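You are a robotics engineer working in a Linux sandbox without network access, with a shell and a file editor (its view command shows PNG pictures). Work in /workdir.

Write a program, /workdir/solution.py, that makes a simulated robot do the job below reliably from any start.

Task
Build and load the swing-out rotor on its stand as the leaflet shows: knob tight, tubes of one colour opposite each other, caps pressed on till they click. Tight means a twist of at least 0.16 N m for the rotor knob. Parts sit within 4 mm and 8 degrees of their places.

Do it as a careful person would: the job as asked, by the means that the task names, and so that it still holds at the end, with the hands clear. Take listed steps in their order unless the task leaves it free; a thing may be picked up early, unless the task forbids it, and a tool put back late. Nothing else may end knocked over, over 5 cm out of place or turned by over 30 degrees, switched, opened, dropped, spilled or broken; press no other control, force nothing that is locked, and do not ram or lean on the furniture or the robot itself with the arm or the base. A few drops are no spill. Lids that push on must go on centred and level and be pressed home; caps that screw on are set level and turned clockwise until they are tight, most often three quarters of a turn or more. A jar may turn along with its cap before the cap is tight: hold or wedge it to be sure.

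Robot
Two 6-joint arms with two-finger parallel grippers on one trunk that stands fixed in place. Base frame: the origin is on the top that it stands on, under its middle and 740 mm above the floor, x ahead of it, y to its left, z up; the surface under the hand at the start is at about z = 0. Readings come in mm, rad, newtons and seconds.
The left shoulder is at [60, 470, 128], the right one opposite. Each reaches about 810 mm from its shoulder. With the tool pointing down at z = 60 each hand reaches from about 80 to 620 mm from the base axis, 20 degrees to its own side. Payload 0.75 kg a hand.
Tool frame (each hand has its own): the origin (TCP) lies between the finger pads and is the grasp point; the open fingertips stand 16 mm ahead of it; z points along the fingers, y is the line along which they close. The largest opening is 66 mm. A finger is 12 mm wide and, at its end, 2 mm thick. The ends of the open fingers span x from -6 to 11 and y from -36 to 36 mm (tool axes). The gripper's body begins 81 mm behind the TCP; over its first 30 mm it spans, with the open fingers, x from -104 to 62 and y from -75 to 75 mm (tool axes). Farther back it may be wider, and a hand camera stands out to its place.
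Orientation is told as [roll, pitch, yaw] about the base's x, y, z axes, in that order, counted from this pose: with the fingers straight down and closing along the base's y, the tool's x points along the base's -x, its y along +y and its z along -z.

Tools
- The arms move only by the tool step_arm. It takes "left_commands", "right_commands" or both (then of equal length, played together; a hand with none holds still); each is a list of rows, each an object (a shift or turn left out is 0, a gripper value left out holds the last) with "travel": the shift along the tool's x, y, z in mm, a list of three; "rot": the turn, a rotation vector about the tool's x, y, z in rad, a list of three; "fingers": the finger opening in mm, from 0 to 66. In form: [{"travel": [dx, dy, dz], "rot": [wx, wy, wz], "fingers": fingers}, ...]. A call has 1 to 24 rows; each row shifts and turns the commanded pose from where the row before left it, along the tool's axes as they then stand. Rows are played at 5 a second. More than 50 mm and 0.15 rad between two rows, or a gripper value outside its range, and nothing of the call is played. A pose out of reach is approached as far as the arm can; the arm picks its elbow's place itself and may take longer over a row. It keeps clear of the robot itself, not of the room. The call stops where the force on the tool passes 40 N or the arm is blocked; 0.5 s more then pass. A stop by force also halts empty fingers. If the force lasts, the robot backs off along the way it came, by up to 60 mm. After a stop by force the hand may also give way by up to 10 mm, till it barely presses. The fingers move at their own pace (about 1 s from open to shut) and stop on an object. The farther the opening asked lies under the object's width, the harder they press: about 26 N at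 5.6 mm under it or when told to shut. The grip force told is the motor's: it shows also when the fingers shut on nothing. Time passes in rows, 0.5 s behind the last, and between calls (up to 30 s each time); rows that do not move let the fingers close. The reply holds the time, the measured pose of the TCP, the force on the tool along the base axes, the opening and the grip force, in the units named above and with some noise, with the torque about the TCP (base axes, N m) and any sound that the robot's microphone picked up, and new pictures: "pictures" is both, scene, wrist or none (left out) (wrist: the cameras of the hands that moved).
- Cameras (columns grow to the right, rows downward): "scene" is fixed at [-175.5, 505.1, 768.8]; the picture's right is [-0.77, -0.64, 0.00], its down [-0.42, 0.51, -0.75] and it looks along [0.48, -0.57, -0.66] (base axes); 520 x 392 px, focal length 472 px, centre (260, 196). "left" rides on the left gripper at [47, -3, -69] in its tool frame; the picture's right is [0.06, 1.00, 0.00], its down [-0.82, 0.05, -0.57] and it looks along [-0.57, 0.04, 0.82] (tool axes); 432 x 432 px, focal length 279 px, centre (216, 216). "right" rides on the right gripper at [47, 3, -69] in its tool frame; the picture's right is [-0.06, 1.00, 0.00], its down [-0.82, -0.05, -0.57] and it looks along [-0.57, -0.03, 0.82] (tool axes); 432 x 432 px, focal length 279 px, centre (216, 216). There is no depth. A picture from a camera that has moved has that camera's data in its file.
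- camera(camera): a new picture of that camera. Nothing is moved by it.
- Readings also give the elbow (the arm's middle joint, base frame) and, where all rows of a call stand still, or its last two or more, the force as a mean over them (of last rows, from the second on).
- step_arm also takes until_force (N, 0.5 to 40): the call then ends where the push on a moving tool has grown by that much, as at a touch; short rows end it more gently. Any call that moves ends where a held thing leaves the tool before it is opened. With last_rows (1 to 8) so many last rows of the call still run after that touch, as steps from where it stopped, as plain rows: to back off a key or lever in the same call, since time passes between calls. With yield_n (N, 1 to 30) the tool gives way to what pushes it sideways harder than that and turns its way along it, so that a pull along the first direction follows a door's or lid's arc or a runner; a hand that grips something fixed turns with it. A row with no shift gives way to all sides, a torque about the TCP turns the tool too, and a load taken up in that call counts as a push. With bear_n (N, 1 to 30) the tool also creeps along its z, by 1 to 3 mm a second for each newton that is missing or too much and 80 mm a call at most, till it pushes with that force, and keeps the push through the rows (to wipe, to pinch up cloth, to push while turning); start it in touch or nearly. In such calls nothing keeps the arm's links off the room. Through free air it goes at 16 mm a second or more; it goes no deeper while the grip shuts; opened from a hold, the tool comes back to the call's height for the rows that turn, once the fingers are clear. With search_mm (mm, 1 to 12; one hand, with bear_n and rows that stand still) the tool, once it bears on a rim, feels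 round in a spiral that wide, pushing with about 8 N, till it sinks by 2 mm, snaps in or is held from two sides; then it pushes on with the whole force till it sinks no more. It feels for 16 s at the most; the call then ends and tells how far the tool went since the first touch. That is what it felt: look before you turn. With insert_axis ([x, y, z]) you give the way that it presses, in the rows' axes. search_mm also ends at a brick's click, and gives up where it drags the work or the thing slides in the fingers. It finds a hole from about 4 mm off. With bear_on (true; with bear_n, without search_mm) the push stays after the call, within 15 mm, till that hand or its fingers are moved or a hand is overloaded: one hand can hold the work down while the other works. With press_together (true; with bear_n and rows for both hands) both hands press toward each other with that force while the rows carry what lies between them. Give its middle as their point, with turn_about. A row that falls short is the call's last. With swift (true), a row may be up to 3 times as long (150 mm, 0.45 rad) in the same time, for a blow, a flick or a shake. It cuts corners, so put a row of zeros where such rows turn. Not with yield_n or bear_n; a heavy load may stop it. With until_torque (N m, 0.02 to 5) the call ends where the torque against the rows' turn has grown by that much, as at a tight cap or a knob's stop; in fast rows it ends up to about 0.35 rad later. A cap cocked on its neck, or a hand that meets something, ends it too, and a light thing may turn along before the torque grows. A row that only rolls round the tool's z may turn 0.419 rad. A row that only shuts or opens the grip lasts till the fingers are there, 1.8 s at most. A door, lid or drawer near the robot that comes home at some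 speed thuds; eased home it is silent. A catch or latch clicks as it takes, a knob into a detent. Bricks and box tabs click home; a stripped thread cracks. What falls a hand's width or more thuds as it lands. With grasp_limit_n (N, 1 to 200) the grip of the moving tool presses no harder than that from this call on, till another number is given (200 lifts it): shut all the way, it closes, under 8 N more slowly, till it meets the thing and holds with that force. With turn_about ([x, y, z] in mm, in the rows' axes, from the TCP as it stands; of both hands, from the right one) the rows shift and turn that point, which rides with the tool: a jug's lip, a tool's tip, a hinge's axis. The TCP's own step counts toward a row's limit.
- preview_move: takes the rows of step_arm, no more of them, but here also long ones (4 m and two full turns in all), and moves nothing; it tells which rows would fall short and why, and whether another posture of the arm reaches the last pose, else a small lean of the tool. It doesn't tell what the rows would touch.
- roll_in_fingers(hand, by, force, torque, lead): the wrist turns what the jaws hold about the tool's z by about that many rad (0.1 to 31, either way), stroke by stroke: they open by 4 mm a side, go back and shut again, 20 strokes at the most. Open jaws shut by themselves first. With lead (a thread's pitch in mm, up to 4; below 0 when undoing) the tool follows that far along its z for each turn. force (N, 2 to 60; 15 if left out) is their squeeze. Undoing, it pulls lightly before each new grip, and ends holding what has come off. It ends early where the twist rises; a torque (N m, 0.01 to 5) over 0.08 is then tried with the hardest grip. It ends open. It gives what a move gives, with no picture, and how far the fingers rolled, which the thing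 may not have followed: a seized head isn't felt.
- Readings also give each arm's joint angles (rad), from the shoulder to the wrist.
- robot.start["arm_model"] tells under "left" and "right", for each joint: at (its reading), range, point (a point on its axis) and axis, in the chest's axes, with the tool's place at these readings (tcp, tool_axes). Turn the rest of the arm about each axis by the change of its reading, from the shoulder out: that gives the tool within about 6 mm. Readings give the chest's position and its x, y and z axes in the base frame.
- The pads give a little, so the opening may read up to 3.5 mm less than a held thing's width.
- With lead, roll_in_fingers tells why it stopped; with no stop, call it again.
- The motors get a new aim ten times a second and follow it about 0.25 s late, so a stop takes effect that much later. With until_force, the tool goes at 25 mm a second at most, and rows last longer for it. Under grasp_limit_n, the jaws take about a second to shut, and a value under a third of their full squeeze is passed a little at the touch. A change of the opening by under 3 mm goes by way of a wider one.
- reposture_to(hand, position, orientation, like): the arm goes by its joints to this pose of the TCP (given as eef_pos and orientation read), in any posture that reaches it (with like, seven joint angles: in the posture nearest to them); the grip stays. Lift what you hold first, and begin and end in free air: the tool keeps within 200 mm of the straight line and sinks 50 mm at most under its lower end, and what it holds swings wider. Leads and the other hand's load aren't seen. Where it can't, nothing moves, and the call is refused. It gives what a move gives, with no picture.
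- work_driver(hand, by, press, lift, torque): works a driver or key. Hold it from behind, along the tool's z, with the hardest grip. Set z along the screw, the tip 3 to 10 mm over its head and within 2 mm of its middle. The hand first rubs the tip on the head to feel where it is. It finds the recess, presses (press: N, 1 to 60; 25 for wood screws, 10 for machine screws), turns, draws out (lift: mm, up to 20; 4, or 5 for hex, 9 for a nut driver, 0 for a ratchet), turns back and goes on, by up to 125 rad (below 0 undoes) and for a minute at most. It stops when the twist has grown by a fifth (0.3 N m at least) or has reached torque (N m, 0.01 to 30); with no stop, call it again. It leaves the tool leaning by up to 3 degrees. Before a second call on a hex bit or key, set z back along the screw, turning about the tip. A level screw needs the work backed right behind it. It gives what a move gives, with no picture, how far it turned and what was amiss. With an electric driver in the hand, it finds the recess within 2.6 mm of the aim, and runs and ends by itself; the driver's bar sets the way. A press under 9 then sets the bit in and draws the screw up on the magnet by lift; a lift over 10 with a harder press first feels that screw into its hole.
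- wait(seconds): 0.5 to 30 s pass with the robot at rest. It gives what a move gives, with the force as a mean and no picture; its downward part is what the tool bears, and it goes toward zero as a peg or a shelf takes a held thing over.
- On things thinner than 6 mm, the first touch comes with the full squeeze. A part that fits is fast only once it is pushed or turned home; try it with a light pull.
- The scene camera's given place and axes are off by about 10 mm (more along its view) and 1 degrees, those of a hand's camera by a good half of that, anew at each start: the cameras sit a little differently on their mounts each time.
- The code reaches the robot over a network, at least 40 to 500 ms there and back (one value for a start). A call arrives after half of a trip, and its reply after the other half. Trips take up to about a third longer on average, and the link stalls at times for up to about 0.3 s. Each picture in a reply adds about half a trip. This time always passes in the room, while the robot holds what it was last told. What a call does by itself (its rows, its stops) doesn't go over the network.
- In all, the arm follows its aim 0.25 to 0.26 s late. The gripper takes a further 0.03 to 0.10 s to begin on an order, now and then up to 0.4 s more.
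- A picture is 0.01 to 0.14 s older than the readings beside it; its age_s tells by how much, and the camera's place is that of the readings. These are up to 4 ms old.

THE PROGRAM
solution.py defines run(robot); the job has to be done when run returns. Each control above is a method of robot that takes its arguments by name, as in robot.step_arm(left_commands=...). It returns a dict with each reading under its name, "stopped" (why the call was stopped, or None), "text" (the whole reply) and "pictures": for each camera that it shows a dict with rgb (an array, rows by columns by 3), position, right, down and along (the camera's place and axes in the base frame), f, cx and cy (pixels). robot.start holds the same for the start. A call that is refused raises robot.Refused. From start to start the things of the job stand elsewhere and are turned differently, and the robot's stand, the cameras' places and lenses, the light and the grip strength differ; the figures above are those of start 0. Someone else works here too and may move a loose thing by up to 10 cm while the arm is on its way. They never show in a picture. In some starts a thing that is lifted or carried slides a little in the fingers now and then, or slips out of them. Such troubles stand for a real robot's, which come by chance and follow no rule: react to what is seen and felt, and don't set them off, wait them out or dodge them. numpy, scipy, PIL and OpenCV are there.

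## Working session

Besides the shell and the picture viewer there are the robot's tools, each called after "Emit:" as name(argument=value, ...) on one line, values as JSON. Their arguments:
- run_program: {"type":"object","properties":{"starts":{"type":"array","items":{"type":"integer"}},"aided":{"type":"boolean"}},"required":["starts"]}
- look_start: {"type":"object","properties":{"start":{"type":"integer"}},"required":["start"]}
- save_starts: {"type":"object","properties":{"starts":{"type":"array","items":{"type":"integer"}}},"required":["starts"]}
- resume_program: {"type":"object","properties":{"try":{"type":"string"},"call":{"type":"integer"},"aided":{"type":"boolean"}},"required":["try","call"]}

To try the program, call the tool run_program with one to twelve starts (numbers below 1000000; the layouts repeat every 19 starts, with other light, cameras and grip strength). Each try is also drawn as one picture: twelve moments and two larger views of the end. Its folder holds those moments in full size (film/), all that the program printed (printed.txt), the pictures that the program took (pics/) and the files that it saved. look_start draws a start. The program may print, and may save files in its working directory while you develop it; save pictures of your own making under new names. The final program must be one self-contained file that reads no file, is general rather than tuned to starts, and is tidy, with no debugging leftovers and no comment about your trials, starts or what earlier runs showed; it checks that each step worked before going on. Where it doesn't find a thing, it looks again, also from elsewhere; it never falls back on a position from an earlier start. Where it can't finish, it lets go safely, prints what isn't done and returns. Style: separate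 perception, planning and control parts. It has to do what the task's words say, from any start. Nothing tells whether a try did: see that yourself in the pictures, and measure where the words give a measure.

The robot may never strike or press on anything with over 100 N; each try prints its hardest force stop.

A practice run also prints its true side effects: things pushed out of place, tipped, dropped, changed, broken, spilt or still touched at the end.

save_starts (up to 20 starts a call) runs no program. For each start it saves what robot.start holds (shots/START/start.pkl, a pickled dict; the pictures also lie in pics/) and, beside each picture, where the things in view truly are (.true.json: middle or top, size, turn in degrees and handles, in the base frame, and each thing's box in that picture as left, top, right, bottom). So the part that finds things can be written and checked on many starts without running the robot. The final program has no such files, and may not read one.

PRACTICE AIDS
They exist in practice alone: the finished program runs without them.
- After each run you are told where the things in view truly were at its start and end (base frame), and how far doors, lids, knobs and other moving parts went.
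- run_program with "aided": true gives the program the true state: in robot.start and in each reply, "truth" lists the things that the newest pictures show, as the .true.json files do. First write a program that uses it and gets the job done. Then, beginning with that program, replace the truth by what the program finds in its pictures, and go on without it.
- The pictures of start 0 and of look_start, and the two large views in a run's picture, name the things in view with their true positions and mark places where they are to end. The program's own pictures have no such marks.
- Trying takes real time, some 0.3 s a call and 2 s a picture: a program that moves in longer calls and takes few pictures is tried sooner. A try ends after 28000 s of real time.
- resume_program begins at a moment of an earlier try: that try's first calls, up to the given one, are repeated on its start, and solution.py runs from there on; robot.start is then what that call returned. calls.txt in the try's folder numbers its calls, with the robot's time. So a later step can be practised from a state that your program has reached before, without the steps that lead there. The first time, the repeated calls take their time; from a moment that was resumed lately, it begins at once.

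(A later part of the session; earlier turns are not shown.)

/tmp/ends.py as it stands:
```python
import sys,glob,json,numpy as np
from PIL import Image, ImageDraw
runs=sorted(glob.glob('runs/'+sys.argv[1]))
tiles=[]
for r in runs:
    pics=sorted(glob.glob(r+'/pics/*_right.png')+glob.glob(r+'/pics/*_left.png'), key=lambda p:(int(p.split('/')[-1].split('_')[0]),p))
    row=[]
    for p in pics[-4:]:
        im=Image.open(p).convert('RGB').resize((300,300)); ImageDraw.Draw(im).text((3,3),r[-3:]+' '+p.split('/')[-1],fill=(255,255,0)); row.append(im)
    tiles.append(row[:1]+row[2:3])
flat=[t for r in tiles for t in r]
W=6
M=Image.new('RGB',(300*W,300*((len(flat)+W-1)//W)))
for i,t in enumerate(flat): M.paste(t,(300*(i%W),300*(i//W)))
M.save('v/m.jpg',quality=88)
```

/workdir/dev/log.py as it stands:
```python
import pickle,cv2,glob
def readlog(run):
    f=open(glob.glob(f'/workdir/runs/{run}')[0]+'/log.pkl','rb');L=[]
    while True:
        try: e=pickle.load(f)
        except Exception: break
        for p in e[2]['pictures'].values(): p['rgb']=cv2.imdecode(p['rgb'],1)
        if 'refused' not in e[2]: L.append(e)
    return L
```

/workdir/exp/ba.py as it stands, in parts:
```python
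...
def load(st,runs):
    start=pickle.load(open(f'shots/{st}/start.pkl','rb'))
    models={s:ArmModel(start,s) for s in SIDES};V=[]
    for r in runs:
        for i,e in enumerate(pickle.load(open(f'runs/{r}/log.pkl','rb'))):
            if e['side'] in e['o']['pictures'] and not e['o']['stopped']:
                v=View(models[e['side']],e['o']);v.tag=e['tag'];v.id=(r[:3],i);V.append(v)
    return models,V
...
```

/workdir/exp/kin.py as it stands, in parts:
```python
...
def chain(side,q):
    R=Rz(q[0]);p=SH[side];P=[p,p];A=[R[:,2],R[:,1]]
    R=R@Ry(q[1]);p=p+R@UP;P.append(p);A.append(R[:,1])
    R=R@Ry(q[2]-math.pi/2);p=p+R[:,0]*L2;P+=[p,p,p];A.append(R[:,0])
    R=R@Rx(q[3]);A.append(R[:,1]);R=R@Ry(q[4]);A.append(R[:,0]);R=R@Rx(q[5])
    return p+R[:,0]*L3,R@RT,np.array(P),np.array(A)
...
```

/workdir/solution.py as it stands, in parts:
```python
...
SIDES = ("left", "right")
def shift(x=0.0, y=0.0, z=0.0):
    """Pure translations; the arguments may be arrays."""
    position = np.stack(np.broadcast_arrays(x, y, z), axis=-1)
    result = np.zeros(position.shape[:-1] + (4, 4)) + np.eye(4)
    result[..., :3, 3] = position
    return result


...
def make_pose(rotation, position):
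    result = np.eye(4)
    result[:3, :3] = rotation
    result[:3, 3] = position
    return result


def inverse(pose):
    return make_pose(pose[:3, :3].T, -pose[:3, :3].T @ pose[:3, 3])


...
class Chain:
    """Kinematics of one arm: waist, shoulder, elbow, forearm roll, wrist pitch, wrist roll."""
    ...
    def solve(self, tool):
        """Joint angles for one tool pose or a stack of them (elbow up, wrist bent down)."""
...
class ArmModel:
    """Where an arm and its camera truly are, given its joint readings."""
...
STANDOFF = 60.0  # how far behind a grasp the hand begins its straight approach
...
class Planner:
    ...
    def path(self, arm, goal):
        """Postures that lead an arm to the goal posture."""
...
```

View /workdir/v/m.jpg

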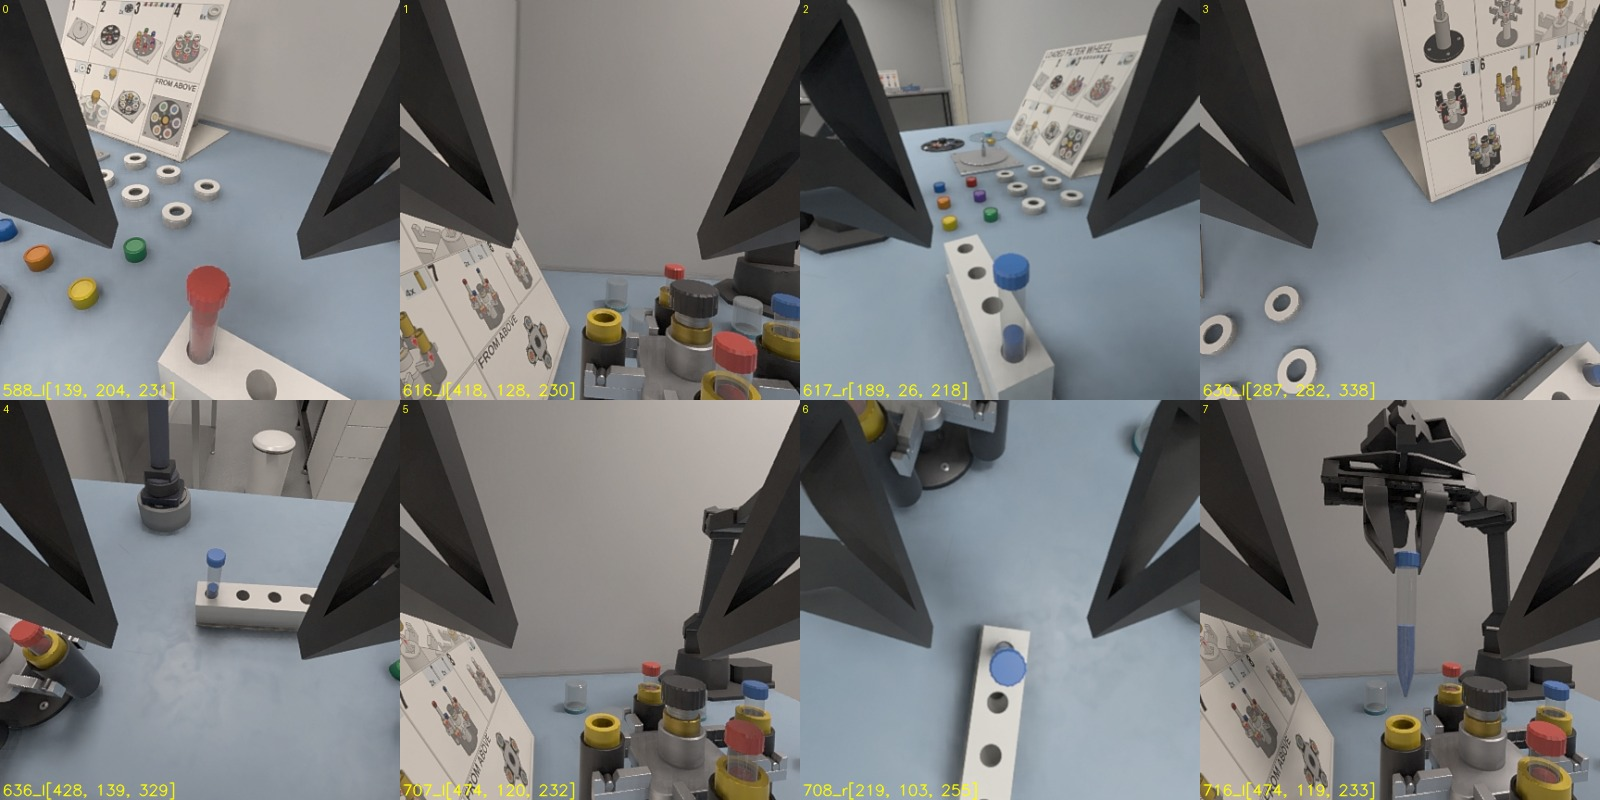

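```bash
cd /workdir && cat > /tmp/j.py <<'E'
exec(open('/workdir/dev/lib.py').read())
import json
L=readlog('030_start132');M={s:ArmModel(L[0][2],s) for s in SIDES}
for n in (697,698,699,700,701): print(n,L[n][0],L[n][2]['right_joint angles'],L[n][2]['right_eef_pos'])
for run,n in (('034_start170',617),('032_start151',624),('034_start170',708)):
    c=json.load(open(f'runs/{run}/pics/{n}_right.json'));m=M['right']
    ax=Rotation.from_matrix(np.column_stack([c['right'],c['down'],c['along']])).as_matrix()
    tool=make_pose(ax,c['position'])@inverse(m.told_mount)
    for z in (0,STANDOFF-22,STANDOFF): print(run,n,z,(tool@shift(z=z))[:3,3],m.readings.chain.solve(tool@shift(z=z)))
print(Chain.LOWER,Chain.UPPER)
print([(j['at'],j['range']) for j in L[0][2]['arm_model']['right']['joints']] if 'joints' in L[0][2]['arm_model']['right'] else L[0][2]['arm_model']['right'].keys())
E
python3 /tmp/j.py; awk '$1>=566 && $1<=590' runs/034_start170/calls.txt | paste - - - - -; grep -n "    def glide" -A32 solution.py; grep -n "    def take_hold_of_command" -A16 solution.py;  grep -n "slack = np.minimum(Chain" -B8 -A10 solution.py
```

```text
697 step_arm [1.33, 0.473, 0.0, 1.138, -0.054, 1.028, -0.054] [208.3, 96.8, 180.6]
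698 step_arm [1.33, 0.475, 0.0, 1.138, -0.056, 1.028, -0.054] [208.7, 97.0, 180.8]
699 step_arm [1.332, 0.543, 0.0, 1.145, -0.056, 0.935, -0.058] [211.8, 113.6, 145.7]
700 step_arm [1.332, 0.597, 0.0, 1.107, -0.052, 0.923, -0.066] [213.6, 124.0, 129.2]
701 step_arm [1.33, 0.597, 0.0, 1.107, -0.049, 0.916, -0.066] [213.5, 125.4, 130.0]
034_start170 617 0 [209.1   97.69 180.29] [ 1.33  0.48  1.12 -0.05  1.04 -0.05]
034_start170 617 38.0 [215.07 114.89 146.94] [ 1.33  0.57  1.1  -0.05  0.98 -0.05]
034_start170 617 60.0 [218.53 124.85 127.63] [ 1.32  0.62  1.07 -0.05  0.96 -0.05]
032_start151 624 0 [207.69  96.13 181.53] [ 1.33  0.47  1.15 -0.05  1.02 -0.05]
032_start151 624 38.0 [213.59 113.64 148.32] [ 1.33  0.55  1.12 -0.05  0.97 -0.05]
032_start151 624 60.0 [217.01 123.77 129.1 ] [ 1.32  0.61  1.09 -0.05  0.94 -0.05]
034_start170 708 0 [224.89  92.62 172.48] [1.2  0.55 1.02 0.27 1.18 2.37]
034_start170 708 38.0 [221.43 109.41 138.56] [1.22 0.62 1.01 0.27 1.11 2.37]
034_start170 708 60.0 [219.44 119.13 118.93] [1.23 0.67 1.   0.27 1.08 2.37]
[-3.   -1.75  0.4  -2.9   0.22 -2.97] [3.   1.17 3.   2.9  2.12 2.97]
dict_keys(['at', 'range', 'point', 'axis', 'slides', 'tcp', 'tool_axes'])
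566 1170.5 s step_arm	567 1172.5 s step_arm	568 1173.9 s step_arm	569 1177.2 s step_arm	570 1178.1 s reposture_to
571 1182.1 s step_arm	572 1183.0 s step_arm	573 1184.0 s step_arm	574 1185.5 s step_arm	575 1186.4 s step_arm
576 1189.5 s step_arm	577 1190.4 s step_arm	578 1193.5 s step_arm	579 1194.4 s step_arm	580 1196.3 s step_arm
581 1197.3 s step_arm	582 1200.2 s step_arm	583 1201.1 s step_arm	584 1203.9 s step_arm	585 1204.9 s step_arm
586 1209.5 s step_arm	587 1210.4 s step_arm	588 1213.2 s step_arm	589 1214.2 s step_arm	590 1216.6 s step_arm
2309:    def glide(self, tool, pace=20.0, free=True):
2310-        """Moves the tool along a straight line."""
2311-        start = self.tool
2312-        step = difference(tool, start)
2313-        shares = np.linspace(0, 1, 2 + int(norm(step[:3]) / 6))[1:]
2314-        postures = self.model.chain.solve(np.array([nudge(start, share * step) for share in shares]))
2315-        if Chain.slack(postures).min() < -0.03:
2316-            raise NoWay(f"a pose is out of the {self.side} arm's reach")
2317-        self.follow(postures, pace, free)
2318-
2319-    def roll(self, angle, stride=0.4, **options):
2320-        """Rolls the hand about its fingers' line; tells whether it got all the way."""
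2321-        self.way[5] = np.sign(angle)
2322-        goal = self.command + [0, 0, 0, 0, 0, angle]
2323-        return self.send(np.linspace(self.command, goal, math.ceil(abs(angle) / stride) + 1)[1:], **options)
2324-
2325-    def bear_down(self, force):
2326-        """Winds the soft joints up until the tool presses straight down with about this force."""
2327-        torques = self.told.jacobian(self.joints)[2] * -force
2328-        self.way = np.where(np.abs(torques) > 200, np.sign(torques), self.way)
2329-        goal = self._command_for(self.joints) + self.SOFTNESS * torques
2330-        self.send([*np.linspace(self.command, goal, 4)[1:], goal, goal])
2331-
2332-    def grip(self, opening):
2333-        self._step([{"fingers": float(min(opening, WIDE_OPEN))}, self.STILL])
2334-
2335-    def look(self):
2336-        self._step([self.STILL], pictures="wrist")
2337-        return View(self.model, self.reply)
2338-
2339-
2340-# ======================================================================================
2341-# Control: looking around and handling parts
2246:    def take_hold_of_command(self):
2247-        """Gives the arm, in free air, an absolute command from which relative rows can be counted."""
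2248-        if not self.command_known:
2249-            self.lags.command_renewed()
2250-            command = self._command_for(self.joints)
2251-            try:
2252-                self._read(self.robot.reposture_to(**self.model.readings.posture_request(command)))
2253-            except self.robot.Refused:
2254-                return
2255-            self.command, self.relabel = command, np.zeros(6)
2256-            self.command_known = self.command_fresh = True
2257-
2258-    def _command_for(self, joints):
2259-        return np.clip(joints - self.lags.lag(self.told, joints, self.way), Chain.LOWER - 0.03, Chain.UPPER + 0.03)
2260-
2261-    def send(self, commands, **options):
2262-        """Plays joint commands as they are, one row each; tells whether all were played."""
1811-        if arm.load:
1812-            points = apply(arm.model.chain.tool(postures) @ arm.hold, arm.load.shape.skin)
1813-            gaps = np.minimum(gaps, self.gaps(points, 2.0, [arm.load], extra).min(axis=1))
1814-        return gaps
1815-
1816-    def pose_costs(self, arm, tools, opening, ignore, extra=()):
1817-        """How awkward each tool pose is; infinite where it is out of reach or blocked."""
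1818-        postures = arm.model.chain.solve(tools)
1819:        slack = np.minimum(Chain.slack(postures), postures[:, 2] - self.LEAST_BEND)
1820-        costs = np.full(len(tools), np.inf)
1821-        able = slack > 0.03
1822-        balls = arm_balls(arm.model.chain, postures[able], opening)
1823-        gaps = self.gaps(balls.centres, balls.radii, ignore, extra)
1824-        tight = np.maximum(np.min(gaps / (0.4 + 0.05 * balls.radii), axis=1), 1e-3)
1825-        costs[able] = np.where(tight > 1, 1.5 / tight, np.inf) + 0.04 / slack[able] + 0.1 * postures[able, 3] ** 2
1826-        for mishap in self.mishaps[arm]:
1827-            apart = (tools - mishap)[:, :3] / [0.7, 0.7, 0.7, 80]
1828-            costs += np.exp(-np.sum(apart**2, axis=(1, 2)))
1829-        return costs
```

```bash
cd /workdir && python3 - <<'E'
import glob,os
P=sorted((int(os.path.basename(f).split('_')[0]),f.split('_')[-1][0]) for f in glob.glob('runs/034_start170/pics/*.png'))
S=set(P);d=sum(1 for n,s in P if s=='l' and (n+1,'r') in S and 0<n<616);print(P[:5],d,616-d)
E
awk '$1>=556 && $1<=576' runs/034_start170/calls.txt | paste - - - - -; sed -n 2261,2308p solution.py; sed -n 2222,2245p solution.py
```

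```text
[(0, 'l'), (0, 'r'), (0, 's'), (9, 'l'), (12, 'l')] 68 548
556 1153.7 s step_arm	557 1154.6 s step_arm	558 1155.6 s step_arm	559 1159.5 s step_arm	560 1162.2 s step_arm
561 1163.2 s step_arm	562 1164.2 s step_arm	563 1165.9 s step_arm	564 1167.7 s step_arm	565 1169.2 s step_arm
566 1170.5 s step_arm	567 1172.5 s step_arm	568 1173.9 s step_arm	569 1177.2 s step_arm	570 1178.1 s reposture_to
571 1182.1 s step_arm	572 1183.0 s step_arm	573 1184.0 s step_arm	574 1185.5 s step_arm	575 1186.4 s step_arm
576 1189.5 s step_arm				
    def send(self, commands, **options):
        """Plays joint commands as they are, one row each; tells whether all were played."""
        for first in range(0, len(commands), self.ROWS_PER_CALL):
            batch = np.array(commands[first:first + self.ROWS_PER_CALL])
            tools = self.told.tool(np.vstack([self.command, batch]) + self.relabel)
            steps = [difference(inverse(a) @ b, np.eye(4)) for a, b in zip(tools, tools[1:])]
            try:
                self._step([{"travel": step[:3].tolist(), "rot": step[3:].tolist()} for step in steps], **options)
            finally:
                if not self.reply["stopped"]:
                    self.command = batch[-1]
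            if self.reply["stopped"]:
                return False
        return True

    def follow(self, postures, pace=40.0, free=True):
        """Goes through postures at up to pace mm a row; in free air it learns its lag."""
        start = self.joints
        corners = np.vstack([start, postures])
        fine = np.vstack([start] + [np.linspace(a, b, 21)[1:] for a, b in zip(corners, corners[1:])])
        tools = self.told.tool(fine)
        spin = Rotation.from_matrix(tools[1:, :3, :3] @ tools[:-1, :3, :3].transpose(0, 2, 1)).magnitude()
        effort = np.maximum(norm(np.diff(tools[:, :3, 3], axis=0)), 330 * spin)
        progress = np.r_[0, np.cumsum(effort + 1e-6)]
        strides = [0.3 * pace]
        while sum(strides) < progress[-1]:
            strides.insert(len(strides) // 2, min(0.3 + 0.35 * (len(strides) // 2), 1) * pace)
        stops = np.cumsum(strides) * progress[-1] / sum(strides)
        commands, last = [self.command], start
        for joints in np.column_stack([np.interp(stops, progress, column) for column in fine.T]):
            self.way = np.clip(self.way + (joints - last) / 0.0012, -1, 1)
            command, last = self._command_for(joints), joints
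            step = difference(*self.told.tool(np.array([command, commands[-1]]) + self.relabel))
            pieces = math.ceil(max(norm(step[:3]) / 48, norm(step[3:]) / 0.144, 1e-9))
            commands += list(np.linspace(commands[-1], command, pieces + 1)[1:])
        self.send(commands[1:])
        if free and self.command_known:
            self._learn_lag(self.joints - start)

    def _learn_lag(self, travel):
        """Learns from where the arm came to rest, unless the robot has evidently altered the command."""
        state = self.told, self.joints, self.way, self.joints - self.command
        if self.command_fresh or self.lags.surprise(*state) < (12 if self.load else 8):
            self.lags.learn(*state, travel)
        else:
            self.command_known = False
        self.command_fresh = False

        self.joints = self.model.readings.joints(reply)
        self.opening = reply[self.side + "_gripper_width"]
        self.twist = reply[self.side + "_torque"][2]
        self.heard_click |= any(sound in str(reply.get("heard")) for sound in ("click", "snap"))
        if self.load:
            self.load.pose = self.tool @ self.hold

    def _step(self, rows, **options):
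        """Plays rows, and raises if the arm was stopped by force or has lost its load."""
        lag = self.joints - self.command
        self._read(self.robot.step_arm(**{self.side + "_commands": rows}, **options))
        self.command_known &= not self.reply["stopped"] and "out of reach" not in self.reply["text"]
        if self.reply["stopped"]:
            self.command, self.relabel = self.joints - lag, lag
        if self.load and not self.grips(self.load.shape):
            name, self.load = self.load.shape.name, None
            raise Slip(f"the {name} slipped out of the fingers")
        if self.reply["stopped"] and "torque grew" not in self.reply["text"]:
            raise Bump(f"the {self.side} arm was stopped: {self.reply['stopped']}")

    def grips(self, shape):
        """Whether the fingers stand as far apart as they do on such a part."""
        return -7 < self.opening - HANDLING[shape].width < 3
```

```bash
cd /workdir && cat > solution.py <<'E'
def run(robot):
    print(robot.start["text"])
    print(robot.preview_move(right_commands=[{"travel": [0, 0, 5]}] * 4)["text"])
E
```

```text
(no output)
```

Emit:
resume_program(try="034_start170", call=565)

```text
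start 170: the program ran to its end; ended at 1170 s after 1 calls; force stops 0; side effects: none; picture: runs/035_start170/film.png
truly, at the start (base frame, mm): rotor middle [369.0, 164.0, 19.0], turned -82.0 degrees; brass collar middle [166.0, -176.0, 6.0], turned 76.0 degrees; rotor bucket middle [374.0, -163.0, 45.0], turned 94.0 degrees; tube adapter middle [494.0, -345.0, 50.0], turned -150.0 degrees; red sample tube middle [207.0, 243.0, 65.0], turned -86.0 degrees; rotor bucket middle [103.0, -5.0, 45.0], turned 101.0 degrees; tube adapter middle [110.0, -329.0, 50.0], turned -68.0 degrees; blue sample tube middle [214.0, 160.0, 65.0], turned -86.0 degrees; rotor bucket middle [257.0, -11.0, 45.0], turned 44.0 degrees; tube adapter middle [240.0, -117.0, 50.0], turned -114.0 degrees; red sample tube middle [211.0, 201.0, 65.0], turned -86.0 degrees; rotor bucket middle [317.0, -433.0, 45.0], turned 173.0 degrees; tube adapter middle [175.0, -114.0, 50.0], turned 33.0 degrees; blue sample tube middle [217.0, 118.0, 65.0], turned -86.0 degrees; rotor knob middle [135.0, 163.0, 14.0], turned 54.0 degrees; bucket cap middle [95.0, -149.0, 28.0], turned -172.0 degrees
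truly, at the end (base frame, mm): rotor middle [347.0, -90.0, 95.0], turned 179.0 degrees; rotor bucket middle [345.0, -161.0, 65.0], turned 89.0 degrees; red sample tube middle [347.0, -19.0, 90.0], turned -176.0 degrees; rotor bucket middle [419.0, -92.0, 65.0], turned -1.0 degrees; tube adapter middle [419.0, -92.0, 74.0], turned 133.0 degrees; blue sample tube middle [274.0, -86.0, 90.0], turned -134.0 degrees; rotor bucket middle [275.0, -87.0, 65.0], turned -1.0 degrees; tube adapter middle [274.0, -87.0, 74.0], turned 105.0 degrees; red sample tube middle [345.0, -162.0, 90.0], turned 169.0 degrees; blue sample tube middle [217.0, 118.0, 65.0], turned -86.0 degrees; rotor knob middle [347.0, -90.0, 140.0], turned -60.0 degrees; bucket cap middle [95.0, -149.0, 28.0], turned -172.0 degrees; bucket cap middle [180.0, -317.0, 28.0], turned 43.0 degrees; bucket cap middle [364.0, -248.0, 28.0], turned -85.0 degrees; tube block middle [211.0, 179.0, 25.0], turned -86.0 degrees; rotor leaflet middle [572.0, -78.0, 133.0], turned -90.0 degrees
clock: 1169.2
left_eef_pos: [421.8, 45.6, 227.9]
left_orientation: [-0.04, -0.937, -1.513]
left_force: [4.2, -4.1, -0.2]
left_torque: [0.03, 0.05, -0.03]
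left_gripper_width: 66.0
left_finger_force: 0.1
left_joint angles: [0.63, 0.318, 0.0, 1.414, 0.906, 0.965, -1.272]
left_elbow: [178.7, 383.5, 391.6]
right_eef_pos: [215.8, 127.3, 137.7]
right_orientation: [-0.101, -0.534, 1.438]
right_force: [0.0, -2.4, 1.2]
right_torque: [-0.09, 0.04, -0.08]
right_gripper_width: 36.7
right_finger_force: 0.1
right_joint angles: [1.33, 0.59, 0.0, 1.1, -0.059, 0.913, -0.058]
right_elbow: [111.7, -260.0, 346.3]
right joints allow a turn about the tool's z of: [3.142, -2.967]
chest position: [-0.0, 0.2, 127.9]
chest axes: [[1.0, 0.0, 0.0], [0.0, 1.0, 0.0], [0.0, 0.0, 1.0]]
every row is in reach
```

```bash
cd /workdir && cp bak/final_034.py solution.py && cmp solution.py runs/034_start170/solution.py && wc -l solution.py
```

```text
2842 solution.py
```

Emit:
run_program(starts=[178,179,180,181,182,183,184,185,186,187], aided=false)

```text
start 178: the program ran to its end; ended at 1750 s after 838 calls; force stops 0; side effects: none; picture: runs/036_start178/film.png
truly, at the start (base frame, mm): rotor middle [431.0, 236.0, 19.0], turned 95.0 degrees; brass collar middle [334.0, -6.0, 6.0], turned 40.0 degrees; rotor bucket middle [142.0, -167.0, 45.0], turned -123.0 degrees; tube adapter middle [224.0, -232.0, 50.0], turned 33.0 degrees; red sample tube middle [208.0, 242.0, 65.0], turned -60.0 degrees; rotor bucket middle [217.0, 42.0, 45.0], turned -34.0 degrees; tube adapter middle [395.0, -244.0, 50.0], turned -138.0 degrees; blue sample tube middle [250.0, 169.0, 65.0], turned -60.0 degrees; rotor bucket middle [271.0, -99.0, 45.0], turned -74.0 degrees; tube adapter middle [350.0, -164.0, 50.0], turned -28.0 degrees; red sample tube middle [229.0, 206.0, 65.0], turned -60.0 degrees; rotor bucket middle [232.0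, -169.0, 45.0], turned 97.0 degrees; tube adapter middle [318.0, -321.0, 50.0], turned 163.0 degrees; blue sample tube middle [271.0, 133.0, 65.0], turned -60.0 degrees; rotor knob middle [407.0, 25.0, 14.0], turned 123.0 degrees; bucket cap middle [291.0, -463.0, 28.0], turned 21.0 degrees
truly, at the end (base frame, mm): rotor middle [347.0, -90.0, 95.0], turned -180.0 degrees; brass collar middle [347.0, -90.0, 120.0], turned 85.0 degrees; rotor bucket middle [275.0, -90.0, 65.0], turned -180.0 degrees; tube adapter middle [419.0, -89.0, 74.0], turned -107.0 degrees; red sample tube middle [347.0, -19.0, 90.0], turned -151.0 degrees; rotor bucket middle [419.0, -89.0, 65.0], turned -1.0 degrees; tube adapter middle [346.0, -162.0, 74.0], turned 12.0 degrees; blue sample tube middle [276.0, -88.0, 90.0], turned -150.0 degrees; rotor bucket middle [346.0, -162.0, 65.0], turned 91.0 degrees; tube adapter middle [275.0, -89.0, 74.0], turned -13.0 degrees; red sample tube middle [346.0, -161.0, 90.0], turned -89.0 degrees; rotor bucket middle [347.0, -18.0, 65.0], turned -90.0 degrees; tube adapter middle [348.0, -18.0, 74.0], turned 92.0 degrees; blue sample tube middle [419.0, -90.0, 90.0], turned -73.0 degrees; rotor knob middle [347.0, -90.0, 140.0], turned -72.0 degrees; bucket cap middle [275.0, -90.0, 130.0], turned -160.0 degrees
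Trouble: the bucket slipped out of the fingers
The rotor is built and loaded.

start 179: the program ran to its end; ended at 1304 s after 674 calls; force stops 0; side effects: none; picture: runs/036_start179/film.png
truly, at the start (base frame, mm): rotor middle [289.0, 91.0, 19.0], turned 84.0 degrees; brass collar middle [226.0, -40.0, 6.0], turned -3.0 degrees; rotor bucket middle [374.0, -89.0, 45.0], turned -108.0 degrees; tube adapter middle [242.0, -288.0, 50.0], turned 25.0 degrees; red sample tube middle [48.0, 194.0, 65.0], turned -55.0 degrees; rotor bucket middle [115.0, -24.0, 45.0], turned 96.0 degrees; tube adapter middle [236.0, -409.0, 50.0], turned -151.0 degrees; blue sample tube middle [96.0, 125.0, 65.0], turned -55.0 degrees; rotor bucket middle [120.0, -267.0, 45.0], turned -129.0 degrees; tube adapter middle [218.0, -201.0, 50.0], turned 13.0 degrees; red sample tube middle [72.0, 160.0, 65.0], turned -55.0 degrees; rotor bucket middle [329.0, -299.0, 45.0], turned 31.0 degrees; tube adapter middle [230.0, -487.0, 50.0], turned -125.0 degrees; blue sample tube middle [120.0, 91.0, 65.0], turned -55.0 degrees; rotor knob middle [36.0, -89.0, 14.0], turned -5.0 degrees; bucket cap middle [478.0, -347.0, 28.0], turned 156.0 degrees
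truly, at the end (base frame, mm): rotor middle [297.0, -89.0, 95.0], turned 90.0 degrees; brass collar middle [297.0, -90.0, 120.0], turned 174.0 degrees; rotor bucket middle [296.0, -17.0, 65.0], turned 91.0 degrees; tube adapter middle [368.0, -90.0, 74.0], turned 177.0 degrees; red sample tube middle [295.0, -17.0, 90.0], turned 96.0 degrees; rotor bucket middle [298.0, -161.0, 65.0], turned 89.0 degrees; tube adapter middle [296.0, -17.0, 74.0], turned 131.0 degrees; blue sample tube middle [225.0, -90.0, 90.0], turned -69.0 degrees; rotor bucket middle [224.0, -89.0, 65.0], turned 1.0 degrees; tube adapter middle [224.0, -89.0, 74.0], turned 30.0 degrees; red sample tube middle [298.0, -163.0, 90.0], turned -66.0 degrees; rotor bucket middle [369.0, -89.0, 65.0], turned 179.0 degrees; tube adapter middle [298.0, -162.0, 74.0], turned 123.0 degrees; blue sample tube middle [367.0, -90.0, 90.0], turned -87.0 degrees; rotor knob middle [297.0, -90.0, 140.0], turned -138.0 degrees; bucket cap middle [296.0, -17.0, 130.0], turned 113.0 degrees
The rotor is built and loaded.

start 180: the program ran to its end; ended at 1632 s after 757 calls; force stops 0; side effects: none; picture: runs/036_start180/film.png
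truly, at the start (base frame, mm): rotor middle [372.0, 141.0, 19.0], turned -5.0 degrees; brass collar middle [246.0, -101.0, 6.0], turned -109.0 degrees; rotor bucket middle [544.0, -528.0, 45.0], turned -70.0 degrees; tube adapter middle [267.0, -515.0, 50.0], turned -10.0 degrees; red sample tube middle [191.0, 116.0, 65.0], turned -114.0 degrees; rotor bucket middle [339.0, -28.0, 45.0], turned 31.0 degrees; tube adapter middle [68.0, -291.0, 50.0], turned -19.0 degrees; blue sample tube middle [157.0, 39.0, 65.0], turned -114.0 degrees; rotor bucket middle [335.0, -198.0, 45.0], turned 22.0 degrees; tube adapter middle [175.0, -354.0, 14.0], turned 104.0 degrees; red sample tube middle [174.0, 78.0, 65.0], turned -114.0 degrees; rotor bucket middle [371.0, -367.0, 45.0], turned -96.0 degrees; tube adapter middle [182.0, -413.0, 50.0], turned -144.0 degrees; blue sample tube middle [140.0, 1.0, 65.0], turned -114.0 degrees; rotor knob middle [454.0, -67.0, 14.0], turned -106.0 degrees; bucket cap middle [416.0, -536.0, 28.0], turned 56.0 degrees
truly, at the end (base frame, mm): rotor middle [397.0, -140.0, 95.0], turned -90.0 degrees; brass collar middle [397.0, -140.0, 120.0], turned -34.0 degrees; rotor bucket middle [397.0, -69.0, 65.0], turned -90.0 degrees; tube adapter middle [325.0, -141.0, 74.0], turned 171.0 degrees; red sample tube middle [397.0, -69.0, 90.0], turned -134.0 degrees; rotor bucket middle [469.0, -140.0, 65.0], turned 0.0 degrees; tube adapter middle [397.0, -68.0, 74.0], turned -174.0 degrees; blue sample tube middle [469.0, -140.0, 90.0], turned -127.0 degrees; rotor bucket middle [397.0, -213.0, 65.0], turned -90.0 degrees; tube adapter middle [469.0, -139.0, 74.0], turned 119.0 degrees; red sample tube middle [396.0, -212.0, 90.0],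 turned -144.0 degrees; rotor bucket middle [325.0, -141.0, 65.0], turned 1.0 degrees; tube adapter middle [396.0, -212.0, 74.0], turned 141.0 degrees; blue sample tube middle [324.0, -141.0, 90.0], turned -144.0 degrees; rotor knob middle [397.0, -140.0, 140.0], turned -10.0 degrees; bucket cap middle [397.0, -213.0, 130.0], turned 176.0 degrees
Trouble: the rotor slipped out of the fingers
The rotor is built and loaded.

start 181: the program ran to its end; ended at 1325 s after 655 calls; force stops 0; side effects: none; picture: runs/036_start181/film.png
truly, at the start (base frame, mm): rotor middle [414.0, 173.0, 19.0], turned -88.0 degrees; brass collar middle [308.0, -6.0, 6.0], turned 4.0 degrees; rotor bucket middle [406.0, -6.0, 45.0], turned -35.0 degrees; tube adapter middle [222.0, -97.0, 50.0], turned 141.0 degrees; red sample tube middle [282.0, 202.0, 65.0], turned -119.0 degrees; rotor bucket middle [448.0, -346.0, 45.0], turned -117.0 degrees; tube adapter middle [231.0, -238.0, 50.0], turned 0.0 degrees; blue sample tube middle [241.0, 129.0, 65.0], turned -119.0 degrees; rotor bucket middle [379.0, -195.0, 45.0], turned -148.0 degrees; tube adapter middle [279.0, -376.0, 50.0], turned -8.0 degrees; red sample tube middle [262.0, 166.0, 65.0], turned -119.0 degrees; rotor bucket middle [441.0, -438.0, 45.0], turned 63.0 degrees; tube adapter middle [292.0, -283.0, 50.0], turned 168.0 degrees; blue sample tube middle [221.0, 93.0, 65.0], turned -119.0 degrees; rotor knob middle [473.0, -254.0, 14.0], turned 166.0 degrees; bucket cap middle [147.0, -281.0, 28.0], turned -73.0 degrees
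truly, at the end (base frame, mm): rotor middle [397.0, -90.0, 95.0], turned 0.0 degrees; brass collar middle [397.0, -90.0, 120.0], turned 79.0 degrees; rotor bucket middle [398.0, -18.0, 65.0], turned 91.0 degrees; tube adapter middle [468.0, -88.0, 74.0], turned 162.0 degrees; red sample tube middle [398.0, -18.0, 90.0], turned 137.0 degrees; rotor bucket middle [398.0, -162.0, 65.0], turned -91.0 degrees; tube adapter middle [325.0, -91.0, 74.0], turned 100.0 degrees; blue sample tube middle [468.0, -89.0, 90.0], turned -149.0 degrees; rotor bucket middle [469.0, -89.0, 65.0], turned -180.0 degrees; tube adapter middle [399.0, -18.0, 74.0], turned 148.0 degrees; red sample tube middle [397.0, -162.0, 90.0], turned 166.0 degrees; rotor bucket middle [326.0, -90.0, 65.0], turned -180.0 degrees; tube adapter middle [398.0, -162.0, 74.0], turned 48.0 degrees; blue sample tube middle [326.0, -91.0, 90.0], turned -129.0 degrees; rotor knob middle [397.0, -90.0, 140.0], turned -69.0 degrees; bucket cap middle [398.0, -18.0, 130.0], turned 155.0 degrees
The rotor is built and loaded.

start 182: the program ran to its end; ended at 1806 s after 822 calls; force stops 0; side effects: none; picture: runs/036_start182/film.png
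truly, at the start (base frame, mm): rotor middle [410.0, 159.0, 19.0], turned -173.0 degrees; brass collar middle [262.0, -56.0, 6.0], turned -100.0 degrees; rotor bucket middle [169.0, -46.0, 45.0], turned 101.0 degrees; tube adapter middle [628.0, -386.0, 50.0], turned -107.0 degrees; red sample tube middle [263.0, 162.0, 65.0], turned -90.0 degrees; rotor bucket middle [329.0, -323.0, 45.0], turned -54.0 degrees; tube adapter middle [405.0, -349.0, 50.0], turned -19.0 degrees; blue sample tube middle [263.0, 78.0, 65.0], turned -90.0 degrees; rotor bucket middle [433.0, -30.0, 45.0], turned -154.0 degrees; tube adapter middle [389.0, -449.0, 50.0], turned 75.0 degrees; red sample tube middle [263.0, 120.0, 65.0], turned -90.0 degrees; rotor bucket middle [428.0, -210.0, 45.0], turned -136.0 degrees; tube adapter middle [209.0, -439.0, 50.0], turned 108.0 degrees; blue sample tube middle [263.0, 36.0, 65.0], turned -90.0 degrees; rotor knob middle [165.0, 61.0, 14.0], turned -60.0 degrees; bucket cap middle [299.0, -244.0, 28.0], turned -9.0 degrees
truly, at the end (base frame, mm): rotor middle [397.0, -140.0, 95.0], turned -90.0 degrees; brass collar middle [397.0, -140.0, 120.0], turned -71.0 degrees; rotor bucket middle [398.0, -212.0, 65.0], turned 89.0 degrees; tube adapter middle [470.0, -141.0, 74.0], turned -141.0 degrees; red sample tube middle [397.0, -67.0, 90.0], turned -154.0 degrees; rotor bucket middle [325.0, -139.0, 65.0], turned 1.0 degrees; tube adapter middle [397.0, -212.0, 74.0], turned 133.0 degrees; blue sample tube middle [469.0, -140.0, 90.0], turned -118.0 degrees; rotor bucket middle [397.0, -69.0, 65.0], turned 90.0 degrees; tube adapter middle [325.0, -138.0, 74.0], turned 143.0 degrees; red sample tube middle [396.0, -213.0, 90.0], turned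 -122.0 degrees; rotor bucket middle [469.0, -140.0, 65.0], turned 1.0 degrees; tube adapter middle [397.0, -68.0, 74.0], turned 44.0 degrees; blue sample tube middle [326.0, -139.0, 90.0], turned -90.0 degrees; rotor knob middle [397.0, -140.0, 140.0], turned -26.0 degrees; bucket cap middle [469.0, -140.0, 130.0], turned -131.0 degrees
Trouble: the bucket slipped out of the fingers
Trouble: the adapter slipped out of the fingers
The rotor is built and loaded.

start 183: the program ran to its end; ended at 1587 s after 748 calls; force stops 0; side effects: none; picture: runs/036_start183/film.png
truly, at the start (base frame, mm): rotor middle [414.0, 132.0, 19.0], turned -92.0 degrees; brass collar middle [137.0, 214.0, 6.0], turned 61.0 degrees; rotor bucket middle [374.0, -27.0, 45.0], turned 120.0 degrees; tube adapter middle [183.0, -57.0, 50.0], turned 108.0 degrees; red sample tube middle [265.0, 176.0, 65.0], turned -84.0 degrees; rotor bucket middle [394.0, -322.0, 45.0], turned 0.0 degrees; tube adapter middle [295.0, -241.0, 50.0], turned -154.0 degrees; blue sample tube middle [274.0, 93.0, 65.0], turned -84.0 degrees; rotor bucket middle [229.0, -455.0, 45.0], turned 168.0 degrees; tube adapter middle [181.0, -540.0, 50.0], turned -21.0 degrees; red sample tube middle [269.0, 135.0, 65.0], turned -84.0 degrees; rotor bucket middle [141.0, -255.0, 45.0], turned 30.0 degrees; tube adapter middle [212.0, -341.0, 50.0], turned -151.0 degrees; blue sample tube middle [279.0, 51.0, 65.0], turned -84.0 degrees; rotor knob middle [288.0, -126.0, 14.0], turned -14.0 degrees; bucket cap middle [356.0, -438.0, 28.0], turned -91.0 degrees
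truly, at the end (base frame, mm): rotor middle [397.0, -140.0, 95.0], turned 180.0 degrees; brass collar middle [397.0, -140.0, 120.0], turned 66.0 degrees; rotor bucket middle [396.0, -212.0, 65.0], turned 91.0 degrees; tube adapter middle [468.0, -141.0, 74.0], turned 32.0 degrees; red sample tube middle [396.0, -69.0, 90.0], turned -144.0 degrees; rotor bucket middle [324.0, -140.0, 65.0], turned 0.0 degrees; tube adapter middle [324.0, -141.0, 74.0], turned -136.0 degrees; blue sample tube middle [467.0, -141.0, 90.0], turned -114.0 degrees; rotor bucket middle [397.0, -69.0, 65.0], turned -91.0 degrees; tube adapter middle [397.0, -69.0, 74.0], turned -173.0 degrees; red sample tube middle [396.0, -213.0, 90.0], turned -69.0 degrees; rotor bucket middle [469.0, -141.0, 65.0], turned 179.0 degrees; tube adapter middle [396.0, -213.0, 74.0], turned 78.0 degrees; blue sample tube middle [323.0, -142.0, 90.0], turned -96.0 degrees; rotor knob middle [397.0, -140.0, 140.0], turned 122.0 degrees; bucket cap middle [324.0, -140.0, 130.0], turned 1.0 degrees
Trouble: the cap is not where it was
The rotor is built and loaded.

start 184: the program ran to its end; ended at 1671 s after 800 calls; force stops 0; side effects: none; picture: runs/036_start184/film.png
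truly, at the start (base frame, mm): rotor middle [424.0, 33.0, 19.0], turned -92.0 degrees; brass collar middle [386.0, -263.0, 6.0], turned -43.0 degrees; rotor bucket middle [472.0, -231.0, 45.0], turned 93.0 degrees; tube adapter middle [265.0, -298.0, 50.0], turned 29.0 degrees; red sample tube middle [235.0, 109.0, 65.0], turned -80.0 degrees; rotor bucket middle [118.0, -138.0, 45.0], turned 173.0 degrees; tube adapter middle [343.0, -469.0, 50.0], turned -14.0 degrees; blue sample tube middle [250.0, 26.0, 65.0], turned -80.0 degrees; rotor bucket middle [224.0, -481.0, 45.0], turned -124.0 degrees; tube adapter middle [564.0, -547.0, 50.0], turned 114.0 degrees; red sample tube middle [243.0, 68.0, 65.0], turned -80.0 degrees; rotor bucket middle [324.0, -355.0, 45.0], turned -92.0 degrees; tube adapter middle [460.0, -318.0, 50.0], turned 62.0 degrees; blue sample tube middle [257.0, -15.0, 65.0], turned -80.0 degrees; rotor knob middle [288.0, -197.0, 14.0], turned -139.0 degrees; bucket cap middle [345.0, -576.0, 28.0], turned 42.0 degrees
truly, at the end (base frame, mm): rotor middle [397.0, -190.0, 95.0], turned -91.0 degrees; brass collar middle [397.0, -190.0, 120.0], turned -54.0 degrees; rotor bucket middle [325.0, -189.0, 65.0], turned -1.0 degrees; tube adapter middle [396.0, -263.0, 74.0], turned -95.0 degrees; red sample tube middle [399.0, -117.0, 90.0], turned -120.0 degrees; rotor bucket middle [469.0, -190.0, 65.0], turned -1.0 degrees; tube adapter middle [399.0, -117.0, 74.0], turned 148.0 degrees; blue sample tube middle [469.0, -189.0, 90.0], turned -128.0 degrees; rotor bucket middle [396.0, -263.0, 65.0], turned -91.0 degrees; tube adapter middle [325.0, -189.0, 74.0], turned 160.0 degrees; red sample tube middle [396.0, -262.0, 90.0],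 turned -132.0 degrees; rotor bucket middle [398.0, -117.0, 65.0], turned 89.0 degrees; tube adapter middle [469.0, -190.0, 74.0], turned 90.0 degrees; blue sample tube middle [326.0, -189.0, 90.0], turned -95.0 degrees; rotor knob middle [397.0, -190.0, 140.0], turned 8.0 degrees; bucket cap middle [398.0, -117.0, 130.0], turned -32.0 degrees
Trouble: the bucket slipped out of the fingers
The rotor is built and loaded.

start 185: the program ran to its end; ended at 1581 s after 715 calls; force stops 0; side effects: none; picture: runs/036_start185/film.png
truly, at the start (base frame, mm): rotor middle [353.0, 148.0, 19.0], turned -85.0 degrees; brass collar middle [290.0, -2.0, 6.0], turned -98.0 degrees; rotor bucket middle [104.0, -96.0, 45.0], turned 143.0 degrees; tube adapter middle [264.0, -77.0, 50.0], turned 7.0 degrees; red sample tube middle [114.0, 176.0, 65.0], turned -57.0 degrees; rotor bucket middle [223.0, -435.0, 45.0], turned 14.0 degrees; tube adapter middle [356.0, -412.0, 50.0], turned -148.0 degrees; blue sample tube middle [160.0, 106.0, 65.0], turned -57.0 degrees; rotor bucket middle [53.0, -290.0, 45.0], turned -51.0 degrees; tube adapter middle [414.0, -131.0, 50.0], turned -37.0 degrees; red sample tube middle [137.0, 141.0, 65.0], turned -57.0 degrees; rotor bucket middle [419.0, -353.0, 45.0], turned -175.0 degrees; tube adapter middle [411.0, -56.0, 50.0], turned 111.0 degrees; blue sample tube middle [183.0, 70.0, 65.0], turned -57.0 degrees; rotor knob middle [273.0, -188.0, 14.0], turned 122.0 degrees; bucket cap middle [353.0, -175.0, 28.0], turned -7.0 degrees
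truly, at the end (base frame, mm): rotor middle [347.0, -90.0, 95.0], turned -180.0 degrees; brass collar middle [347.0, -90.0, 120.0], turned -151.0 degrees; rotor bucket middle [275.0, -91.0, 65.0], turned -180.0 degrees; tube adapter middle [419.0, -90.0, 74.0], turned -173.0 degrees; red sample tube middle [345.0, -18.0, 90.0], turned 79.0 degrees; rotor bucket middle [347.0, -162.0, 65.0], turned -89.0 degrees; tube adapter middle [347.0, -161.0, 74.0], turned 115.0 degrees; blue sample tube middle [420.0, -91.0, 90.0], turned -102.0 degrees; rotor bucket middle [420.0, -90.0, 65.0], turned -180.0 degrees; tube adapter middle [276.0, -91.0, 74.0], turned -24.0 degrees; red sample tube middle [347.0, -160.0, 90.0], turned -101.0 degrees; rotor bucket middle [346.0, -18.0, 65.0], turned 91.0 degrees; tube adapter middle [346.0, -18.0, 74.0], turned 130.0 degrees; blue sample tube middle [277.0, -91.0, 90.0], turned -74.0 degrees; rotor knob middle [347.0, -90.0, 140.0], turned -18.0 degrees; bucket cap middle [275.0, -91.0, 130.0], turned 23.0 degrees
The rotor is built and loaded.

start 186: the program ran to its end; ended at 1491 s after 731 calls; force stops 0; side effects: none; picture: runs/036_start186/film.png
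truly, at the start (base frame, mm): rotor middle [395.0, 153.0, 19.0], turned 3.0 degrees; brass collar middle [165.0, -53.0, 6.0], turned 89.0 degrees; rotor bucket middle [158.0, -159.0, 45.0], turned -147.0 degrees; tube adapter middle [210.0, -268.0, 50.0], turned -31.0 degrees; red sample tube middle [248.0, 174.0, 65.0], turned -87.0 degrees; rotor bucket middle [374.0, -12.0, 45.0], turned -68.0 degrees; tube adapter middle [204.0, -511.0, 50.0], turned -64.0 degrees; blue sample tube middle [252.0, 90.0, 65.0], turned -87.0 degrees; rotor bucket middle [324.0, -117.0, 45.0], turned -157.0 degrees; tube adapter middle [471.0, -307.0, 50.0], turned -119.0 degrees; red sample tube middle [250.0, 132.0, 65.0], turned -87.0 degrees; rotor bucket middle [300.0, -194.0, 45.0], turned -72.0 degrees; tube adapter middle [342.0, -428.0, 50.0], turned -77.0 degrees; blue sample tube middle [254.0, 48.0, 65.0], turned -87.0 degrees; rotor knob middle [287.0, -280.0, 14.0], turned 112.0 degrees; bucket cap middle [253.0, -422.0, 28.0], turned -32.0 degrees
truly, at the end (base frame, mm): rotor middle [397.0, -140.0, 95.0], turned 0.0 degrees; brass collar middle [397.0, -140.0, 120.0], turned 73.0 degrees; rotor bucket middle [469.0, -141.0, 65.0], turned 0.0 degrees; tube adapter middle [397.0, -214.0, 74.0], turned 28.0 degrees; red sample tube middle [395.0, -69.0, 90.0], turned -129.0 degrees; rotor bucket middle [397.0, -213.0, 65.0], turned 90.0 degrees; tube adapter middle [469.0, -142.0, 74.0], turned -144.0 degrees; blue sample tube middle [468.0, -142.0, 90.0], turned -123.0 degrees; rotor bucket middle [326.0, -140.0, 65.0], turned -180.0 degrees; tube adapter middle [396.0, -69.0, 74.0], turned -105.0 degrees; red sample tube middle [398.0, -214.0, 90.0], turned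 -118.0 degrees; rotor bucket middle [396.0, -69.0, 65.0], turned -90.0 degrees; tube adapter middle [325.0, -141.0, 74.0], turned 73.0 degrees; blue sample tube middle [325.0, -142.0, 90.0], turned -104.0 degrees; rotor knob middle [397.0, -140.0, 140.0], turned 160.0 degrees; bucket cap middle [469.0, -141.0, 130.0], turned -126.0 degrees
Trouble: the rotor is not where it was
The rotor is built and loaded.

start 187: the program ran to its end; ended at 1519 s after 738 calls; force stops 0; side effects: none; picture: runs/036_start187/film.png
truly, at the start (base frame, mm): rotor middle [471.0, 183.0, 19.0], turned 100.0 degrees; brass collar middle [282.0, -229.0, 6.0], turned 127.0 degrees; rotor bucket middle [86.0, -142.0, 45.0], turned 84.0 degrees; tube adapter middle [319.0, -159.0, 50.0], turned 79.0 degrees; red sample tube middle [245.0, 215.0, 65.0], turned -58.0 degrees; rotor bucket middle [217.0, -245.0, 45.0], turned 177.0 degrees; tube adapter middle [254.0, -556.0, 50.0], turned -98.0 degrees; blue sample tube middle [290.0, 144.0, 65.0], turned -58.0 degrees; rotor bucket middle [479.0, 27.0, 45.0], turned 158.0 degrees; tube adapter middle [469.0, -98.0, 50.0], turned -156.0 degrees; red sample tube middle [267.0, 179.0, 65.0], turned -58.0 degrees; rotor bucket middle [265.0, -328.0, 45.0], turned -141.0 degrees; tube adapter middle [543.0, -461.0, 50.0], turned 27.0 degrees; blue sample tube middle [312.0, 108.0, 65.0], turned -58.0 degrees; rotor knob middle [399.0, -42.0, 14.0], turned -34.0 degrees; bucket cap middle [452.0, -547.0, 28.0], turned -135.0 degrees
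truly, at the end (base frame, mm): rotor middle [397.0, -140.0, 95.0], turned 90.0 degrees; brass collar middle [397.0, -140.0, 120.0], turned 82.0 degrees; rotor bucket middle [397.0, -212.0, 65.0], turned 90.0 degrees; tube adapter middle [470.0, -139.0, 74.0], turned -119.0 degrees; red sample tube middle [398.0, -68.0, 90.0], turned -163.0 degrees; rotor bucket middle [469.0, -140.0, 65.0], turned 0.0 degrees; tube adapter middle [396.0, -213.0, 74.0], turned 118.0 degrees; blue sample tube middle [325.0, -139.0, 90.0], turned -130.0 degrees; rotor bucket middle [396.0, -68.0, 65.0], turned 91.0 degrees; tube adapter middle [325.0, -138.0, 74.0], turned 148.0 degrees; red sample tube middle [397.0, -213.0, 90.0], turned -157.0 degrees; rotor bucket middle [325.0, -139.0, 65.0], turned 1.0 degrees; tube adapter middle [397.0, -68.0, 74.0], turned 96.0 degrees; blue sample tube middle [470.0, -139.0, 90.0], turned -95.0 degrees; rotor knob middle [397.0, -140.0, 140.0], turned 177.0 degrees; bucket cap middle [397.0, -212.0, 130.0], turned 79.0 degrees
The rotor is built and loaded.
```

```bash
cd /workdir && cmp solution.py bak/final_034.py && cmp solution.py runs/036_start187/solution.py && echo same; python3 /tmp/ends.py '036_*'; grep -H Trouble runs/03[46]_*/printed.txt | sed 's/runs.//;s/.printed.txt//' ; grep -n -i "trial\|start [0-9]\|earlier run\|debug\|aided\|truth" solution.py; grep -n "def tighten" -A12 solution.py; sed -n 1,30p solution.py
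```

```text
same
034_start168:Trouble: the collar slipped out of the fingers
034_start168:Trouble: the collar slipped out of the fingers
034_start168:Trouble: the knob is not where it was
034_start168:Trouble: the red tube is not where it was
034_start170:Trouble: the fingers did not get round the blue tube
034_start176:Trouble: the rotor is not where it was
034_start176:Trouble: the bucket slipped out of the fingers
036_start178:Trouble: the bucket slipped out of the fingers
036_start180:Trouble: the rotor slipped out of the fingers
036_start182:Trouble: the bucket slipped out of the fingers
036_start182:Trouble: the adapter slipped out of the fingers
036_start183:Trouble: the cap is not where it was
036_start184:Trouble: the bucket slipped out of the fingers
036_start186:Trouble: the rotor is not where it was
2616:    def tighten(self, arm, friction):
2617-        """Turns the seated knob on in small steps until it stops; tells whether it took enough twist."""
2618-        twists = [0.0]
2619-        while len(twists) < 20 and twists[-1] < self.DEAD_STOP:
2620-            arm.roll(0.025)
2621-            twists.append(arm.twist - friction)
2622-        return max(twists) > self.TIGHT
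2623-
2624-    def screw_down(self, arm):
2625-        """Turns the gripped knob clockwise, stroke by stroke; tells whether it became tight."""
2626-        friction = 0.12
2627-        for _ in range(10):
2628-            if arm.roll(WRIST_STROKE - arm.joints[5], 0.15, until_torque=0.2):
"""Builds and loads a swing-out centrifuge rotor with two arms.

The hand cameras survey the table, which calibrates the arms and finds the parts. Each part is
then measured again just before it is gripped, once more in the fingers, and after it is let go.
Whenever a step goes wrong, the table is surveyed anew and the work goes on from what is seen.

The file has five parts: geometry, perception, planning, control and the job itself.
Lengths are in mm, angles in rad, and poses are 4 x 4 matrices in the base frame.
"""
import itertools
import math
from contextlib import suppress
from dataclasses import dataclass, replace
from functools import cached_property

import cv2
import numpy as np
from scipy import sparse
from scipy.sparse.csgraph import connected_components, dijkstra
from scipy.spatial.distance import cdist
from scipy.spatial.transform import Rotation

# ======================================================================================
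# Geometry: poses and arm kinematics
# ======================================================================================

DEG = math.pi / 180
UP = np.array([0.0, 0.0, 1.0])
SIDES = ("left", "right")
```

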